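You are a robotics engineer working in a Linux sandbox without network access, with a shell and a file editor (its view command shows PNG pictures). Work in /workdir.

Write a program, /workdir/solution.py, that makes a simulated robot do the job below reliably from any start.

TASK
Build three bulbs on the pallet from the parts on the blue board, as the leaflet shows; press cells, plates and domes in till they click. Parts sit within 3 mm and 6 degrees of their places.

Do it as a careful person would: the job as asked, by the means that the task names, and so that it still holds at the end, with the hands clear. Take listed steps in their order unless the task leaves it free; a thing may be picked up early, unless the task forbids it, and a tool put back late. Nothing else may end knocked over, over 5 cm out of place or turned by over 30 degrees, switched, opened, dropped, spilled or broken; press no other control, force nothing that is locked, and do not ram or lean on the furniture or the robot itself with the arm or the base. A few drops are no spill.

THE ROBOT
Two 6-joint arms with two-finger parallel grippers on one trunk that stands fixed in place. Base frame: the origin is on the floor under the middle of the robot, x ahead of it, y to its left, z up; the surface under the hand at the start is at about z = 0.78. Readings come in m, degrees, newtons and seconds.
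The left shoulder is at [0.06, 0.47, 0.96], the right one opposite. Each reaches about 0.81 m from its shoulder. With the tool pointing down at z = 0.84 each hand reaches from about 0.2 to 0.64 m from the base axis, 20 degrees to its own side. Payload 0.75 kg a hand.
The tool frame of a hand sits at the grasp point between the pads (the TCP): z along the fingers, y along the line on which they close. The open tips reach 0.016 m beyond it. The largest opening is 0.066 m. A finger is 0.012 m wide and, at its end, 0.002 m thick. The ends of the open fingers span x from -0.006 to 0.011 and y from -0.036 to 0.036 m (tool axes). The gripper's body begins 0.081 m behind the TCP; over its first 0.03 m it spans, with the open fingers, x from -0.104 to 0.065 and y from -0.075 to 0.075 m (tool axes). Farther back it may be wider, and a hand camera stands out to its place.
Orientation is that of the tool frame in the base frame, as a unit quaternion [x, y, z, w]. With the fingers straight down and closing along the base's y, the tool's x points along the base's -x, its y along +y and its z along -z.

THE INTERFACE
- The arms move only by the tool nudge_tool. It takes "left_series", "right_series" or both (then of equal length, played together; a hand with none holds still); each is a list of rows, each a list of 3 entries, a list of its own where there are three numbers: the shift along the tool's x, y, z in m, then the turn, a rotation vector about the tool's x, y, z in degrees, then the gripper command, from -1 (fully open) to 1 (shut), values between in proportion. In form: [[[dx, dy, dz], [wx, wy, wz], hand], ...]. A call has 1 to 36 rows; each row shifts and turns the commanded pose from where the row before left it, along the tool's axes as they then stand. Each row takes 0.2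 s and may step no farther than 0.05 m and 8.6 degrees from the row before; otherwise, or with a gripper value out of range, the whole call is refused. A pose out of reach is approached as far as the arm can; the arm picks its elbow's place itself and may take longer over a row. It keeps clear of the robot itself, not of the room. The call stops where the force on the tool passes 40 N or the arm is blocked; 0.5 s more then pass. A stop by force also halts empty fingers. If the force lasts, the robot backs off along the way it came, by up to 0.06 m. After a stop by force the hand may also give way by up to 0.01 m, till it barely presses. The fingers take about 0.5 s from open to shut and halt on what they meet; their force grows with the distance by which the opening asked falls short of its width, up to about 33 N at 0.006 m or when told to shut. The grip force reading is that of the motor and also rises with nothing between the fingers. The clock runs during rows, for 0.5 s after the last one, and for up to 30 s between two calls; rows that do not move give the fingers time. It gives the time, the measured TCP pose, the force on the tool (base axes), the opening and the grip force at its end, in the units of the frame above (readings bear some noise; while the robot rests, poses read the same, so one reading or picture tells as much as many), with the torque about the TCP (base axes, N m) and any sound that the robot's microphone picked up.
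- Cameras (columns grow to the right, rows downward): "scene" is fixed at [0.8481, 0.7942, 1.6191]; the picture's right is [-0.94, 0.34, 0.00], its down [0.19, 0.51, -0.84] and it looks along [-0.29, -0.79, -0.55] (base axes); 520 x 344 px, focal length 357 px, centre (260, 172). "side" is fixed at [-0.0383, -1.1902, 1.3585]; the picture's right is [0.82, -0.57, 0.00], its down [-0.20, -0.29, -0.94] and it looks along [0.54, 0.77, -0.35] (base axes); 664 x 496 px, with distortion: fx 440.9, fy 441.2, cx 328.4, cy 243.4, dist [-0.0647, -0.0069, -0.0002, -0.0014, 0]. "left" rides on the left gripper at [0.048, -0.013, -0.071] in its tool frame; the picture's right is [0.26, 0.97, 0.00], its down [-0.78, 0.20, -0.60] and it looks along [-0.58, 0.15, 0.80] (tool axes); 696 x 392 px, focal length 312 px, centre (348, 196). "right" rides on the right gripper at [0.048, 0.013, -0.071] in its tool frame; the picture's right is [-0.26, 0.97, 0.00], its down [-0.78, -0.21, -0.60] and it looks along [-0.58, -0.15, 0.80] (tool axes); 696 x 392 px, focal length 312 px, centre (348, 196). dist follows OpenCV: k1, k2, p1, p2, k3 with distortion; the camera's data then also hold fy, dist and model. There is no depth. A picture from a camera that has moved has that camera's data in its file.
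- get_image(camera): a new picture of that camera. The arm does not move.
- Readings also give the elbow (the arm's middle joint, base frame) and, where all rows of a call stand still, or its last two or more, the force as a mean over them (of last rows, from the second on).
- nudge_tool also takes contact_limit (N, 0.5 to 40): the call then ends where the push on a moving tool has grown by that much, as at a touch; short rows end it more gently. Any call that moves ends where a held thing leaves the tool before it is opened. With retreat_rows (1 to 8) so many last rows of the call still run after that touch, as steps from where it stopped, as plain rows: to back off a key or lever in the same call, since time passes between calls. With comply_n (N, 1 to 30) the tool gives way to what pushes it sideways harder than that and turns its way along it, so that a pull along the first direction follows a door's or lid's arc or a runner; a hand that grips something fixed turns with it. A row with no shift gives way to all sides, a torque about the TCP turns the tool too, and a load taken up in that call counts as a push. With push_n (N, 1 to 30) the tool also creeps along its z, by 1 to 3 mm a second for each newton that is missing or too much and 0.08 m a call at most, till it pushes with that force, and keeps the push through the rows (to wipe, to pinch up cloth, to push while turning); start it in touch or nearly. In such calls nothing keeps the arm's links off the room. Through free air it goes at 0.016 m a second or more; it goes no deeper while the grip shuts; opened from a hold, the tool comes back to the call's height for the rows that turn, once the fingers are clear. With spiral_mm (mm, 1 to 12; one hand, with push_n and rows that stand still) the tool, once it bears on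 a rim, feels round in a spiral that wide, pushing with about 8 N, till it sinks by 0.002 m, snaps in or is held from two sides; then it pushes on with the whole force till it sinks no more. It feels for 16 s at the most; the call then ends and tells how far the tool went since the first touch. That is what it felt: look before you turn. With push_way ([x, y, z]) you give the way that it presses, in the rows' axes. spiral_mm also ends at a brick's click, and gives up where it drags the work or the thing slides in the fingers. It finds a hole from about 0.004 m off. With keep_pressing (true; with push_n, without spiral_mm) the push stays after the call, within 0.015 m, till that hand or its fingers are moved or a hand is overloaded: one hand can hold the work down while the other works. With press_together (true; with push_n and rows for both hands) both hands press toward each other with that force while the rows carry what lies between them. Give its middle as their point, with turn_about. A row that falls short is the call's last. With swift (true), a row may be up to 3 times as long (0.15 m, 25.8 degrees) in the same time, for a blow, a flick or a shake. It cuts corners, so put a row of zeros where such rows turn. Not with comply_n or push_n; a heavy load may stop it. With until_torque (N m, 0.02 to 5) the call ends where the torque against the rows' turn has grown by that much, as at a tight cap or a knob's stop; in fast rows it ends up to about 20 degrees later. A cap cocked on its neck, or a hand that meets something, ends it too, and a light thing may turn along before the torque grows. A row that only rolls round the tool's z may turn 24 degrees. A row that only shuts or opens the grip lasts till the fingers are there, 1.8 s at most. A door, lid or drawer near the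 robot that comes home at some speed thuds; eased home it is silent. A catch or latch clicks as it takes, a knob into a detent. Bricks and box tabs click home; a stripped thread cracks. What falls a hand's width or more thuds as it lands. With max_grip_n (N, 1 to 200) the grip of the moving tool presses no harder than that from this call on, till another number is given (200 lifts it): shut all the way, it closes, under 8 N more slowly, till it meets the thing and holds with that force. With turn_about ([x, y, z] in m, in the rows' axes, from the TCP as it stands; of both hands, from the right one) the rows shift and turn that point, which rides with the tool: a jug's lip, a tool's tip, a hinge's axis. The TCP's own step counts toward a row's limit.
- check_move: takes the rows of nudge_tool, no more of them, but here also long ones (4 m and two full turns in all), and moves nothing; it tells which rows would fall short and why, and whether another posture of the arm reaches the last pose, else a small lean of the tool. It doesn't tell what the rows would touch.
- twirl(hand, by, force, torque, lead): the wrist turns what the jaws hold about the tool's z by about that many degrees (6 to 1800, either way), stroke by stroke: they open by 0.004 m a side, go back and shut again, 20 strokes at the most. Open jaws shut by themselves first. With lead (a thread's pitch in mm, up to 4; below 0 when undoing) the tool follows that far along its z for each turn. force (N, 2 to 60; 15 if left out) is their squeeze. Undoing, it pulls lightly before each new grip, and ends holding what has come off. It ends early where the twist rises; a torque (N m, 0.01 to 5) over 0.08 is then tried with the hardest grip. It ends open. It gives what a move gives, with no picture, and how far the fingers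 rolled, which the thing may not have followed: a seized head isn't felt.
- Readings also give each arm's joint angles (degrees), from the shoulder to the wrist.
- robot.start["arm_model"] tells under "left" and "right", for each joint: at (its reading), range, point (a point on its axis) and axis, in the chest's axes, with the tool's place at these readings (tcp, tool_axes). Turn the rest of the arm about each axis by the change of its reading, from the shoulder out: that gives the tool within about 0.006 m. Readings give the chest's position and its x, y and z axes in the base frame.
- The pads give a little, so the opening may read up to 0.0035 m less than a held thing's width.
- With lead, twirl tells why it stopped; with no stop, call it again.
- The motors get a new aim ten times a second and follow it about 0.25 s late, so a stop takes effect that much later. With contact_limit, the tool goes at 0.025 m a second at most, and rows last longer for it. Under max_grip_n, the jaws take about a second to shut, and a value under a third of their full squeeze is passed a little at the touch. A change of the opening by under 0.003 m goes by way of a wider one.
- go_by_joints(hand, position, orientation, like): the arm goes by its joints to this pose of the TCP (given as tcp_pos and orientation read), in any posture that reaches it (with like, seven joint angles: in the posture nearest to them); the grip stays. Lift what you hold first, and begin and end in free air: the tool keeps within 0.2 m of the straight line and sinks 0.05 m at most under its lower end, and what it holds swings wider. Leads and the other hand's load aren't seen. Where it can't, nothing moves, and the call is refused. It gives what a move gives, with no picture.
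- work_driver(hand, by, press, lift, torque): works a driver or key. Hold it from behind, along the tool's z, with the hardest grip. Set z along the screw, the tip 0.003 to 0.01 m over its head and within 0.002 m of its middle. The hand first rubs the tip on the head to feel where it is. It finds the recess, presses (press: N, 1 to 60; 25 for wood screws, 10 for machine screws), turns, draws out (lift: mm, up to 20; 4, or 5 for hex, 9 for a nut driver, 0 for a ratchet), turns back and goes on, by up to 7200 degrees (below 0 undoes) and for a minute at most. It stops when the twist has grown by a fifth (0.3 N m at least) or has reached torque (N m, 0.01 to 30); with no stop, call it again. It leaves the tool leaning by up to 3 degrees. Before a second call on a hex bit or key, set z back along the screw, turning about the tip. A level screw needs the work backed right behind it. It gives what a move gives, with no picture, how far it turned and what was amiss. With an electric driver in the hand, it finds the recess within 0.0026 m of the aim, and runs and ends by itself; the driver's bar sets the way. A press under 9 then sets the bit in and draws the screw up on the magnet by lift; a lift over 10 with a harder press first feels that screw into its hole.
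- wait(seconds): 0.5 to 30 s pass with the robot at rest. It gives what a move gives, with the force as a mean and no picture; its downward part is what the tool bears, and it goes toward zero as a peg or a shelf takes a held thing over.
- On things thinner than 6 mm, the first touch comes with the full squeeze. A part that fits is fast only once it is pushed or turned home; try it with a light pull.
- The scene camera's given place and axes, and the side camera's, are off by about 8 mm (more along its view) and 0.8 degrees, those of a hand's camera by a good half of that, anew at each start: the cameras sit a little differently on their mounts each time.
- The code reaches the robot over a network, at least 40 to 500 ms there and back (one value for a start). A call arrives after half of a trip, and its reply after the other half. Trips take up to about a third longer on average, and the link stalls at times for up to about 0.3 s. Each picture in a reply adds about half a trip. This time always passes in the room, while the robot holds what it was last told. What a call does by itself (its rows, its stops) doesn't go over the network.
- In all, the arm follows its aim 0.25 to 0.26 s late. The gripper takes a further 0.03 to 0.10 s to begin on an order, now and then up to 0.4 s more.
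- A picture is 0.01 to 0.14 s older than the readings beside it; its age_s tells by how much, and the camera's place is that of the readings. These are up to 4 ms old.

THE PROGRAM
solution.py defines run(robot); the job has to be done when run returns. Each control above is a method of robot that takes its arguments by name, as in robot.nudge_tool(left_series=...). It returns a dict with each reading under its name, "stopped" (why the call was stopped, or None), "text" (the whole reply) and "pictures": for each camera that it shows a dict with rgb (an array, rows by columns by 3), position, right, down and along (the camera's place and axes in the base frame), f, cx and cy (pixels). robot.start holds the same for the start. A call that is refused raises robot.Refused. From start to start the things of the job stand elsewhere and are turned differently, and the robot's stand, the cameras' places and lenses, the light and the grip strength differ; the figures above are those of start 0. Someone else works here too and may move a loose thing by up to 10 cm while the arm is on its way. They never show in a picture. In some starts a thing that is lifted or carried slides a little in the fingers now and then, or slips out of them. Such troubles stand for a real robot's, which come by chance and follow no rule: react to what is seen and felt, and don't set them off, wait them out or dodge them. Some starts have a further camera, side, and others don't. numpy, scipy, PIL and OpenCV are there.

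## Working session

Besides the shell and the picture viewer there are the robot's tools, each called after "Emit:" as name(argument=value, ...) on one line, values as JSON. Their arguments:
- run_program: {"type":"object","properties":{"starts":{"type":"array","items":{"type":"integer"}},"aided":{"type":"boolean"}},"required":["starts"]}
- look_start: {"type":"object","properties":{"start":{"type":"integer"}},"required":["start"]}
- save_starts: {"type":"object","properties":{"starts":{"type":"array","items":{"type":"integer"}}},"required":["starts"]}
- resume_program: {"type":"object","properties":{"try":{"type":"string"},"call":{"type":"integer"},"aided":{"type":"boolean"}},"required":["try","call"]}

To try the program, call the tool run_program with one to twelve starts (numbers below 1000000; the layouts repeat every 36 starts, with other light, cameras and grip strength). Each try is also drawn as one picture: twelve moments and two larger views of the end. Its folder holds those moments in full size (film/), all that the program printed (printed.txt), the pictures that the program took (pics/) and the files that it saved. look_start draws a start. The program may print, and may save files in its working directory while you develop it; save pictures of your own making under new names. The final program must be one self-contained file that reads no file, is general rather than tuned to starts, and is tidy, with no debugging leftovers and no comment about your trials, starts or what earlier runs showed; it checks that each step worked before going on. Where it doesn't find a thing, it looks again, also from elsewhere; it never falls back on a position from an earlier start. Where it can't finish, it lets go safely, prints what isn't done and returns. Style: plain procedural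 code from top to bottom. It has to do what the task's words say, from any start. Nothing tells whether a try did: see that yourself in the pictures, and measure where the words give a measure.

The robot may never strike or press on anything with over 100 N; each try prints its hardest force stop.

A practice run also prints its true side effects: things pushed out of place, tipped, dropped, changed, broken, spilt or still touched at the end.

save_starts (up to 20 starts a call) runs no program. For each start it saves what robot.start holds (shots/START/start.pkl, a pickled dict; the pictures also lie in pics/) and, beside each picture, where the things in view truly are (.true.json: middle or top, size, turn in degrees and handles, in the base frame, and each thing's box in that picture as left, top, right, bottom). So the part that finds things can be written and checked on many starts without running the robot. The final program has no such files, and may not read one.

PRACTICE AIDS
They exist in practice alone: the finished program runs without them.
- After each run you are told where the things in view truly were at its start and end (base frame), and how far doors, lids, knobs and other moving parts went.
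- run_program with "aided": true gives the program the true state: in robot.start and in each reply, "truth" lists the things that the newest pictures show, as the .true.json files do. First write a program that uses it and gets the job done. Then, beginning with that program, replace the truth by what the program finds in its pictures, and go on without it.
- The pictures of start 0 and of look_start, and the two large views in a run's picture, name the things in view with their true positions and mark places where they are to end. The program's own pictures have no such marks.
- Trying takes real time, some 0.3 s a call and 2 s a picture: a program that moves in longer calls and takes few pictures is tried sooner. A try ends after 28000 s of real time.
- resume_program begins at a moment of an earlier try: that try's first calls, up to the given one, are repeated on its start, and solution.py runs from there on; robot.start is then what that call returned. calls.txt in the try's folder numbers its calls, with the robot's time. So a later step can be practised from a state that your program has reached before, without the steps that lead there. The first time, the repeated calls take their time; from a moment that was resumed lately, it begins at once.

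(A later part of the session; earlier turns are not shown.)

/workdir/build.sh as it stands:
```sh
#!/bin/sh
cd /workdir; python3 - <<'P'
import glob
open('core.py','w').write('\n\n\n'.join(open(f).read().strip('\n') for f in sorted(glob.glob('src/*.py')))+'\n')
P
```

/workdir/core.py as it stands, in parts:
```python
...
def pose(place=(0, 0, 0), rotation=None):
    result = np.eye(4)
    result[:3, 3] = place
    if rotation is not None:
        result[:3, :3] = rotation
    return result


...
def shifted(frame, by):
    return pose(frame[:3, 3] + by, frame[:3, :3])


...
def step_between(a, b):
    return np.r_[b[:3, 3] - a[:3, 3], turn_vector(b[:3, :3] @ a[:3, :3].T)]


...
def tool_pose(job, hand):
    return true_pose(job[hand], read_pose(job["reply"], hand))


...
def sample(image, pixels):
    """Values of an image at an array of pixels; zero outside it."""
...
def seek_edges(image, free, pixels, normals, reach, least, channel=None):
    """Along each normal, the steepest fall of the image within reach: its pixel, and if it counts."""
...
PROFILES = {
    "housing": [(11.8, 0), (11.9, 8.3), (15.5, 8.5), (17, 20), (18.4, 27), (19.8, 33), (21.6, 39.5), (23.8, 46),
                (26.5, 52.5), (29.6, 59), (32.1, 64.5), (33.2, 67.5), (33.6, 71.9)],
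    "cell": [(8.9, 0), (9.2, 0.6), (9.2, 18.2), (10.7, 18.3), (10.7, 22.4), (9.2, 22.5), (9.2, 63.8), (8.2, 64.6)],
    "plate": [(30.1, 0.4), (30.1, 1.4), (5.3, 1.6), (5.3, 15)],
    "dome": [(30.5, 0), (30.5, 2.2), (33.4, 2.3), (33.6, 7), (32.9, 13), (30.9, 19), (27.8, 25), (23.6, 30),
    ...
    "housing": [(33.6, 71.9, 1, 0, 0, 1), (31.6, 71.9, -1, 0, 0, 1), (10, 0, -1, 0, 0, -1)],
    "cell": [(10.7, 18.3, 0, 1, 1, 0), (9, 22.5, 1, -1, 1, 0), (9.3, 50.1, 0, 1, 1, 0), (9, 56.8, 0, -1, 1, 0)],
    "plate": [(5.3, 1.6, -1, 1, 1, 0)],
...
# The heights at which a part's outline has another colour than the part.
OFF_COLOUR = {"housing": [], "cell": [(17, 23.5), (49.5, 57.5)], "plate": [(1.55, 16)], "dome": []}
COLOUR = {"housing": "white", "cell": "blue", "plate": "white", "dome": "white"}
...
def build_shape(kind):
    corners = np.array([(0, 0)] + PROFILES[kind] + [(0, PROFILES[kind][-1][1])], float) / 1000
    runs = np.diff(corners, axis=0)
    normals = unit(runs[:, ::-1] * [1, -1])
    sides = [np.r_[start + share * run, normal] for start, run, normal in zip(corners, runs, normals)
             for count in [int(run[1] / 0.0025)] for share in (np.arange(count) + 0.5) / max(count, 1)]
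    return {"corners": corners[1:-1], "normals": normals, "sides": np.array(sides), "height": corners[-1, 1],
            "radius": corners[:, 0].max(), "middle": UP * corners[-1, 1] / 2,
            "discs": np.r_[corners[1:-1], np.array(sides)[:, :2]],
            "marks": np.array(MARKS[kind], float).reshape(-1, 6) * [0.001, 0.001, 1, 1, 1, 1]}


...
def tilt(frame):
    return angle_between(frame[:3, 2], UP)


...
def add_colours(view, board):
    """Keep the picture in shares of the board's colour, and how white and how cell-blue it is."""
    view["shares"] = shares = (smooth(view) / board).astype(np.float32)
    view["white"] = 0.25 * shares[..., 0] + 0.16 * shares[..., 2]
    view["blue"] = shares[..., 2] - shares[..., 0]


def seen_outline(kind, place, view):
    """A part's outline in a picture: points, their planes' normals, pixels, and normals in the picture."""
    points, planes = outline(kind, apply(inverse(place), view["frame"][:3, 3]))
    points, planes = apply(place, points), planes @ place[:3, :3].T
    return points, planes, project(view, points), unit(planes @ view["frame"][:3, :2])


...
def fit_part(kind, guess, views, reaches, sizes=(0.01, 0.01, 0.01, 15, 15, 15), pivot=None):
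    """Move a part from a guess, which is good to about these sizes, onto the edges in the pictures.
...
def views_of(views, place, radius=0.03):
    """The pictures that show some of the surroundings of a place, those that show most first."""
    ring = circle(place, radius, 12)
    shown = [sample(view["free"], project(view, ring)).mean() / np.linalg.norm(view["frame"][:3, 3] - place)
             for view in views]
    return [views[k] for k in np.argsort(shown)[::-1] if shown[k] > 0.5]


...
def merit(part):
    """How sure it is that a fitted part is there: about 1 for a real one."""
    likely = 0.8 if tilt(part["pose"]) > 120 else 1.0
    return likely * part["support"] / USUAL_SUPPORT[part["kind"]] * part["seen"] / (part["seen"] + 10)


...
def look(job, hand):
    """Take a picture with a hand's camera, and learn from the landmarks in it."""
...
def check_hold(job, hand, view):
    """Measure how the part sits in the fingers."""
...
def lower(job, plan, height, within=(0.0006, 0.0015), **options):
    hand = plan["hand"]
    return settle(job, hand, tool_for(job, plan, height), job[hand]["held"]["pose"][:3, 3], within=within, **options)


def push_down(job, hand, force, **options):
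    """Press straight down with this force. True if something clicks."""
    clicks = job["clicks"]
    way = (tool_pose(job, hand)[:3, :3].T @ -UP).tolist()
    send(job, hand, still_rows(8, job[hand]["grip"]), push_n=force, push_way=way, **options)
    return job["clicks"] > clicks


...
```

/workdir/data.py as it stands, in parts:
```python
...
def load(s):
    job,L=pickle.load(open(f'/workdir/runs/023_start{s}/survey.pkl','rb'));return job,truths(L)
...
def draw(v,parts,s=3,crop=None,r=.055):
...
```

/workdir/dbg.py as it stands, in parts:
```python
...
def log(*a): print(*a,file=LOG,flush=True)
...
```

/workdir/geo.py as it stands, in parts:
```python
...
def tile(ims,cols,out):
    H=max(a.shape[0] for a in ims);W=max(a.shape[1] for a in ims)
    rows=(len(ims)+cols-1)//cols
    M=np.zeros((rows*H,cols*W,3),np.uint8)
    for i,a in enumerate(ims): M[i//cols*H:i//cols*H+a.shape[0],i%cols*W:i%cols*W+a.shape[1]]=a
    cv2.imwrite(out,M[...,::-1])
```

```bash
cd /workdir && export OMP_NUM_THREADS=1; cat > cellcal.py <<'E'
from data import *
import collections,core,sys
V,C,B=pickle.load(open('runs/028_start0/close.pkl','rb'))
for v in V: add_colours(v,B[v['hand']])
def setup(foot,b0,b1,t0,t1,top,r,rb,rt,ch=.8):
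    PROFILES['cell']=[(r-.3,foot),(r,foot+.6),(r,b0-.1),(rb,b0),(rb,b1-.1),(r,b1),(r,top-ch),(r-ch,top)]
    MARKS['cell']=[(rb,b0,0,1,1,0),(r,b1,1,-1,1,0),(rt,t0,0,1,1,0),(rt,t1,0,-1,1,0)]
    SHAPES['cell']=build_shape('cell')
x=np.array([0,18.3,22.5,50.1,56.8,64.6,9.2,10.7,9.3])
P=[pose([*c[:2,3],.788]) for c in C]
def near(p): return [v for v in views_of(V,p[:3,3]+UP*.03,.01) if np.linalg.norm(v['frame'][:3,3]-p[:3,3])<.23]
for it in range(5):
    setup(*x);A=[];D=[]
    P=[fit_part('cell',p,near(p),(6,4,2),(.003,.003,.00001,.01,.01,.01))['pose'] for p in P]
    for p in P:
        for v in near(p):
            pts,pl,px,n=seen_outline('cell',p,v);ok=(sample(v['free'],px+3*n)*sample(v['free'],px-3*n))>0
            e,f=seek_edges(v['blue'],v['free'],px,n,5,.15);d=((e-px)*n).sum(1)*((pts-v['frame'][:3,3])@v['frame'][:3,2])/v['f']*1000*np.linalg.norm(pl@v['frame'][:3,:2],axis=1)
            L=pts-p[:3,3];r=np.hypot(L[:,0],L[:,1]);nr=(pl[:,:2]*L[:,:2]).sum(1)/r
            for k in np.where(ok&f)[0]:
                a=np.zeros(9);h=L[k,2]*1000;j=np.argmin(abs(x[:6]-h))
                if abs(x[j]-h)<.9: a[j]=pl[k,2]
                a[7 if r[k]*1000>x[6]+.8 else 8 if j in(3,4) and abs(x[j]-h)<.01 else 6]=nr[k];A.append(a);D.append(d[k])
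    A=np.array(A);D=np.array(D);w=np.ones(len(D))
    for _ in range(10):
        dx=np.linalg.solve((A*w[:,None]).T@A+np.eye(9)*.3,(A*w[:,None]).T@D);r=D-A@dx;w=1/(1+(r/.2)**2)
    x=x+dx;print(x.round(2),len(D),'mad %.2f'%np.median(abs(r)))
setup(*x);E=[]
for p in P:
    for v in near(p):
        q=fit_part('cell',p,[v],(5,3,2,2),(.002,.002,.002,6,6,6),UP*.06)
        if q['seen']>60: E.append(np.r_[step_between(p,q['pose'])[:3]*1000,tilt(q['pose']),merit(q)])
print(np.array(E).round(1).T)
geo.tile([draw(v,[P[i]],crop=P[i][:3,3]+UP*.035,r=.045) for i in (0,2) for v in near(P[i])[:4]],4,'v/a.png')
E
python cellcal.py
```

```text
[ 0.98 20.78 24.82 52.19 58.65 65.22  9.17 11.09  9.35] 2315 mad 0.20
[ 1.08 19.31 24.81 52.21 58.68 65.35  9.15 10.19  9.28] 2427 mad 0.16
[ 1.1  18.23 24.81 52.19 58.65 65.44  9.12  9.66  9.22] 2540 mad 0.15
[ 1.1  18.19 24.81 52.17 58.64 65.47  9.1   9.66  9.19] 2622 mad 0.15
[ 1.1  18.22 24.82 52.16 58.63 65.49  9.1   9.66  9.17] 2618 mad 0.15
[[ 0.7  0.1 -0.2 -0.1  0.1 -0.3 -0.1  2.1  0.2  0.   0.2 -0.2 -0.2 -0.4  0.3  0.2  0.5 -0.5  0.1 -0.3  0.1  0.4  0.5  0.3 -0.2 -0.1 -0.   0.1 -0.1 -0.3 -0.2]
 [ 0.4  0.1 -0.1 -0.1 -0.1 -0.1 -0.2  1.2  0.2  0.  -0.1  0.  -0.1  0.1 -0.4 -0.  -0.3 -0.   0.4 -0.   0.3 -0.8  0.6 -0.3  0.1  0.1 -0.1 -0.3  0.5  0.3  0.1]
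 [ 0.1 -0.1  0.5 -0.1 -0.5  1.  -0.4 -0.4 -0.2  0.  -0.4  0.  -0.4  0.9 -0.2 -0.3  0.1 -0.6  0.5  0.5 -0.3 -0.7 -0.1 -0.1  0.7 -0.  -0.  -0.7  0.2  0.5  0.1]
 [ 0.3  0.2  0.1  0.1  0.3  0.1  0.3  1.4  0.4  0.3  0.2  0.2  0.2  0.   0.2  0.1  0.4  0.6  1.   0.2  0.1  0.1  0.5  0.3  0.1  0.1  0.   0.3  0.4  0.2  0.4]
 [ 1.2  1.2  1.2  1.   1.2  1.1  1.   1.2  1.2  1.1  1.1  1.   1.   1.2  1.2  1.1  1.   0.9  1.   1.1  1.1  1.2  1.3  1.2  1.1  1.   1.   1.1  0.9  1.1  0.9]]Traceback (most recent call last):
  File "/workdir/cellcal.py", line 34, in <module>
    geo.tile([draw(v,[P[i]],crop=P[i][:3,3]+UP*.035,r=.045) for i in (0,2) for v in near(P[i])[:4]],4,'v/a.png')
              ~~~~^^^^^^^^^^^^^^^^^^^^^^^^^^^^^^^^^^^^^^^^^
  File "/workdir/data.py", line 21, in draw
    P,_=outline(p['kind'],apply(inverse(p['pose']),v['frame'][:3,3]))
                ~^^^^^^^^
IndexError: only integers, slices (`:`), ellipsis (`...`), numpy.newaxis (`None`) and integer or boolean arrays are valid indices
```

```bash
cd /workdir && export OMP_NUM_THREADS=1; python - <<'E'
p='src/3_parts.py';s=open(p).read()
import re
s=s.replace('[(8.9, 0), (9.2, 0.6), (9.2, 18.2), (10.7, 18.3), (10.7, 22.4), (9.2, 22.5), (9.2, 63.8), (8.2, 64.6)]','[(8.8, 1.1), (9.1, 1.7), (9.1, 20.6), (11, 20.7), (11, 24.7), (9.1, 24.8), (9.1, 64.7), (8.3, 65.5)]')
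s=s.replace('[(10.7, 18.3, 0, 1, 1, 0), (9, 22.5, 1, -1, 1, 0), (9.3, 50.1, 0, 1, 1, 0), (9, 56.8, 0, -1, 1, 0)]','[(11, 20.7, 0, 1, 1, 0), (9.1, 24.8, 1, -1, 1, 0), (9.2, 52.2, 0, 1, 1, 0), (9.2, 58.6, 0, -1, 1, 0)]')
s=s.replace('[(17, 23.5), (49.5, 57.5)]','[(19.5, 26), (51.5, 59.3)]')
s=s.replace('corners = np.array([(0, 0)] + PROFILES[kind]','corners = np.array([(0, PROFILES[kind][0][1])] + PROFILES[kind]')
open(p,'w').write(s)
E
./build.sh; sed -e 's/^for it in range(5):/for it in range(1):/; s/setup(\*x);//; /^geo.tile/d' cellcal.py > t.py; python t.py | tail -5
cat > solution.py <<'E'
import sys
sys.path.insert(0,'/workdir')
import dbg,core
from core import *
from dbg import log
tests=iter([((2.2,0),1),((0,-2.2),0),((-3.5,0),0)])
def put_in(job,plan):
    hand=plan['hand'];T=plan['target']['pose'];off,sp=next(tests)
    plan['target']['pose']=shifted(T,[off[0]/1000,off[1]/1000,0]);log('TRY',off,sp)
    lower(job,plan,.826,within=(.0007,.0015),tries=12)
    if sp:
        t=job['robot'].t;core.push_down(job,hand,3,spiral_mm=4);log('   ',job['robot'].t-t)
        log('    foot',((tool_pose(job,hand)@job[hand]['held']['pose'])[:3,3]-T[:3,3])*1000);core.check_hold(job,hand,core.look(job,hand))
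    plan['target']['pose']=T
core.put_in=put_in
core.press_home=lambda job,part:part.update(home=True)
def run(robot): dbg.run(robot,('027_start0',144),6)
E
```

```text
[[-0.  -0.1 -0.1  0.1 -0.4  0.  -0.1  0.   0.1 -0.1 -0.1 -0.4  0.3  0.2  0.3 -0.  -0.2  0.   0.3  0.3 -0.2 -0.   0.   0.1  0.  -0.3 -0.1]
 [-0.2 -0.1  0.1 -0.1 -0.2 -0.   0.2 -0.1 -0.  -0.1 -0.1  0.2 -0.4 -0.  -0.2  0.1 -0.1  0.2 -0.5 -0.3  0.1  0.1 -0.2 -0.2  0.5  0.4 -0.2]
 [-0.1  0.4 -0.3 -0.4  1.2 -0.8 -0.1 -0.  -0.4 -0.2 -0.5  1.1 -0.1 -0.4  0.1  0.6  0.6 -0.2 -0.5 -0.1  0.7 -0.1  0.1 -0.6  0.   0.8  0.1]
 [ 0.1  0.1  0.1  0.3  0.1  0.2  0.2  0.1  0.2  0.2  0.3  0.1  0.2  0.2  0.2  1.   0.1  0.1  0.1  0.3  0.1  0.   0.   0.2  0.4  0.2  0.1]
 [ 1.2  1.2  1.1  1.1  1.2  1.1  1.2  1.1  1.1  1.1  1.   1.2  1.3  1.1  1.   1.1  1.1  1.1  1.2  1.2  1.1  1.1  1.1  1.1  1.1  1.1  1. ]]
```

Emit:
resume_program(try="027_start0", call=144, aided=true)

```text
start 0: the program ran to its end; ended at 411 s after 88 calls; force stops 0; side effects: none; picture: runs/029_start0/film.png
truly, at the start (base frame, m): white housing middle [0.437, 0.06, 0.824], turned -90.0 degrees; white housing middle [0.55, 0.288, 0.816], turned -24.0 degrees; white housing middle [0.281, 0.158, 0.824], turned -33.0 degrees; wired cell middle [0.337, 0.035, 0.825], turned -16.0 degrees; light plate middle [0.273, -0.126, 0.795], turned 72.0 degrees; opal dome middle [0.437, -0.36, 0.815], turned -90.0 degrees; wired cell middle [0.285, 0.066, 0.825], turned -5.0 degrees; light plate middle [0.296, -0.277, 0.804], turned 16.0 degrees; opal dome middle [0.457, -0.531, 0.809], turned -35.0 degrees; wired cell middle [0.347, -0.08, 0.825], turned 59.0 degrees; light plate middle [0.305, -0.375, 0.804], turned 50.0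 degrees; opal dome middle [0.293, -0.568, 0.8], turned 93.0 degrees; bulb pallet middle [0.433, -0.15, 0.816], turned -90.0 degrees; blue kit board middle [0.375, -0.15, 0.796], turned -90.0 degrees; bulb leaflet middle [0.612, -0.159, 0.913], turned -91.0 degrees
truly, at the end (base frame, m): white housing middle [0.433, -0.246, 0.849], turned -136.0 degrees; white housing middle [0.433, -0.056, 0.849], turned -96.0 degrees; white housing middle [0.433, -0.15, 0.849], turned -93.0 degrees; wired cell middle [0.434, -0.15, 0.84], turned -15.0 degrees; light plate middle [0.273, -0.126, 0.795], turned 72.0 degrees; opal dome middle [0.437, -0.36, 0.815], turned -90.0 degrees; wired cell middle [0.434, -0.055, 0.841], turned 49.0 degrees; light plate middle [0.296, -0.277, 0.804], turned 16.0 degrees; opal dome middle [0.457, -0.532, 0.809], turned -35.0 degrees; wired cell middle [0.434, -0.245, 0.841], turned 11.0 degrees; light plate middle [0.305, -0.375, 0.804], turned 50.0 degrees; opal dome middle [0.293, -0.568, 0.8], turned 93.0 degrees; battery middle [0.288, -0.78, 0.793], turned -4.0 degrees; green press button middle [0.646, -0.491, 0.857], slid to -0.0 (shut 0.0, open 0.005); driver board middle [0.362, -0.782, 0.786], turned to -0.0 degrees (shut 0.0, open 170.0); driver board middle [0.309, -0.8, 0.786], turned to -0.0 degrees (shut 0.0, open 170.0)
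truly, parts that move: green press button slides from 0 (shut) to 5 (open) mm: -0 at the start, -0 to -0 on the way, -0 at the end; driver board turns from 0 (shut) to 170 (open) degrees: -0 at the start, -0 to -0 on the way, -0 at the end; driver board turns from 0 (shut) to 170 (open) degrees: -0 at the start, -0 to -0 on the way, -0 at the end
END h3 c3 p0 d0 calls 232 t 411 cpu 6
```

```bash
cd /workdir && cut -c1-220 runs/029*/log.txt | grep -v "look pic"
```

```text
STEP call 144 t 0 cpu 1
  PLAN right cell w36 lean 30 cost 2.3 from [-91.2 215.9 790.2] t0 to 0 wrist [524.7 -30.4  54.3  71.0] [470.4  12.5  34.7 -22.8]
    refit cell True merit 1.09 moved [ 0.0  0.2 -1.9 -0.1 -0.1  0.0] foot [-91.2 216.1 788.3] err [-1.2  0.1  0.3] tilt 0.1/0 foot 788
    trace 18.9,-15.5,-36.0 10.1,-10.4,-27.7 5.2,-6.1,-17.6 2.5,-0.2,-6.0 0.6,-0.7,-2.2 0.0,0.3,-1.6 -0.1,0.1,0.4
    settle True 6 calls miss [-0.1 -0.0  0.4  0.1 -0.2  0.1] z 845.3
    grip 16.8
    hold merit 1.19 seen 90 open 16.8 moved [ 1.9  1.0  0.6  0.0  0.7 -0.0] err [-1.8  0.3  0.9] tilt 0.7/1 foot 825
  picked True
    hold merit 1.21 seen 90 open 16.8 moved [-0.0 -0.1 -0.2 -0.2  0.0 -0.0] err [-1.3 -1.4 -0.0] tilt 0.7/1 foot 911
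TRY (2.2, 0) 1
    trace -1.5,-2.2,-85.2 -1.3,0.5,-74.9 -1.0,1.9,-62.9 0.1,1.7,-51.2 -0.6,1.8,-39.9 0.1,2.5,-27.1 1.0,0.6,-15.4 -0.8,1.9,-4.2 0.1,3.4,1.1 1.0,-0.2,2.3 0.7,-1.3,2.3 -1.3,-0.8,-3.5 -0.6,-1.0,-0.5
    settle False 12 calls miss [ 0.4 -1.1 -0.5 -0.1  0.3 -0.2] z 826.5
      call 170 nudge_tool {'push_n': 3, 'spiral_mm': 4} stopped: stopped in row 8 (right hand): it sank and bears again, or is held from two sides; the commanded pose is now the measured one heard: None
    push 3 {'spiral_mm': 4} False went [ -0.5   1.3 -18.3] z 808.2 F [0.8, 0.3, -0.6]
    4.5
    foot [1.4 2.3 5.2]
    hold merit 0.32 seen 81 open 16.8 moved [0.0 0.0 0.0 0.0 0.0 0.0] err [-0.5  0.1  0.5] tilt 0.7/1 foot 807
    refit cell True merit 0.81 moved [ 1.0 -0.3  0.9 -0.3 -0.7 -0.0] foot [ 59.6  93.9 803.9] err [ 0.1 -0.9 -0.1] tilt 0.8/0 foot 805
STEP call 174 t 325 cpu 3
STEP call 174 t 325 cpu 3
  PLAN right cell w36 lean 30 cost 1.7 from [-39.2 185.1 789.7] t0 to 1 wrist [517.7 -30.7  52.7  70.8] [415.4 -28.2  34.5  52.6]
    refit cell True merit 1.13 moved [ 0.0  0.2 -1.4 -0.1 -0.1  0.0] foot [-39.2 185.3 788.2] err [-1.1  0.3  0.2] tilt 0.1/0 foot 788
    trace 13.6,-17.2,-40.7 12.4,-10.0,-29.1 5.2,-7.5,-21.7 4.0,-3.0,-8.0 1.7,-0.5,-0.9 -0.0,0.7,-0.7
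    settle True 5 calls miss [-0.6  0.3 -0.7  0.5 -0.1  0.1] z 846.3
    grip 19.8
    hold merit 1.20 seen 90 open 19.8 moved [ 2.1  1.2  0.8 -0.9 -0.2 -0.0] err [-1.3  0.8  0.4] tilt 0.9/1 foot 827
  picked True
    hold merit 1.12 seen 89 open 19.8 moved [ 0.2  0.1 -0.4  0.1  0.3  0.0] err [-0.5  0.3  0.1] tilt 0.6/1 foot 908
TRY (0, -2.2) 0
    trace -4.5,-2.9,-83.2 -1.8,-1.5,-72.4 -0.1,1.0,-59.9 -0.4,2.0,-48.1 1.0,2.7,-36.3 0.6,2.5,-24.1 -0.4,3.2,-12.7 -0.3,1.8,-3.7 0.5,1.2,0.2 1.8,-0.1,2.3 1.7,-0.7,2.0 0.3,0.6,0.0
    settle True 11 calls miss [-0.2  0.6  0.0  0.3 -0.2 -0.4] z 826.0
    refit cell True merit 0.83 moved [ 0.1  1.3  3.2  0.6 -2.1  0.0] foot [ 58.3   0.9 806.2] err [-2.1  0.5  3.1] tilt 2.2/0 foot 803
STEP call 200 t 365 cpu 5
STEP call 200 t 365 cpu 5
  PLAN right cell w36 lean 0 cost 0.0 from [-28.9  69.1 789.9] t0 to 2 wrist [499.9   0.1  67.2  -6.0] [459.5   0.0  65.3   1.3]
    refit cell True merit 1.00 moved [-0.0 -0.1 -1.6  0.0 -0.4  0.0] foot [-28.9  69.0 788.3] err [-1.1 -0.9  0.3] tilt 0.2/0 foot 788
    trace -1.6,1.4,-43.7 -1.5,1.1,-34.5 -0.7,1.1,-21.6 0.1,1.2,-10.6 0.8,1.8,-2.1 0.7,1.4,0.6 0.8,1.0,1.1 0.9,0.6,1.8 0.4,-0.4,1.9 -0.3,-0.2,0.3
    settle True 9 calls miss [ 0.1 -0.3  0.3  0.3 -0.5 -0.2] z 845.0
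    grip 16.8
    hold merit 1.09 seen 64 open 16.8 moved [-0.1  0.1  0.0 -0.3 -0.2 -0.0] err [-0.7 -0.7  0.4] tilt 0.8/1 foot 829
  picked True
    hold merit 0.89 seen 65 open 16.8 moved [-1.4  0.2 -2.2  0.1  1.3  0.0] err [-1.3 -0.2  0.1] tilt 1.6/1 foot 903
TRY (-3.5, 0) 0
    trace -6.0,0.0,-78.1 0.2,-0.2,-65.1 0.7,0.9,-55.1 0.4,1.0,-42.8 0.2,1.0,-31.4 -0.3,0.9,-19.3 -1.0,1.8,-7.2 0.6,0.8,-0.6 0.9,0.6,-0.5 0.7,-0.0,-0.4 -0.2,-1.3,-0.2 -0.2,-0.8,-0.2 -0.2,-0.1,-0.1
    settle False 12 calls miss [-0.1 -0.2 -0.1  0.5 -0.8 -0.3] z 826.1
    refit cell True merit 0.69 moved [-3.3 -1.4 -0.1 -1.8  1.9  0.0] foot [ 56.2 -97.3 802.9] err [-1.5 -1.1 -1.1] tilt 2.6/0 foot 805
STEP call 231 t 407 cpu 6
STOP call 231
```

```bash
cd /workdir; wc -l src/*.py dbg.py; cat solution.py
```

```text
  339 src/1_base.py
  303 src/2_cam.py
  354 src/3_parts.py
  201 src/4_plan.py
  156 src/5_go.py
  174 src/6_do.py
   35 src/7_run.py
  108 dbg.py
 1670 total
import sys
sys.path.insert(0,'/workdir')
import dbg,core
from core import *
from dbg import log
tests=iter([((2.2,0),1),((0,-2.2),0),((-3.5,0),0)])
def put_in(job,plan):
    hand=plan['hand'];T=plan['target']['pose'];off,sp=next(tests)
    plan['target']['pose']=shifted(T,[off[0]/1000,off[1]/1000,0]);log('TRY',off,sp)
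    lower(job,plan,.826,within=(.0007,.0015),tries=12)
    if sp:
        t=job['robot'].t;core.push_down(job,hand,3,spiral_mm=4);log('   ',job['robot'].t-t)
        log('    foot',((tool_pose(job,hand)@job[hand]['held']['pose'])[:3,3]-T[:3,3])*1000);core.check_hold(job,hand,core.look(job,hand))
    plan['target']['pose']=T
core.put_in=put_in
core.press_home=lambda job,part:part.update(home=True)
def run(robot): dbg.run(robot,('027_start0',144),6)
```

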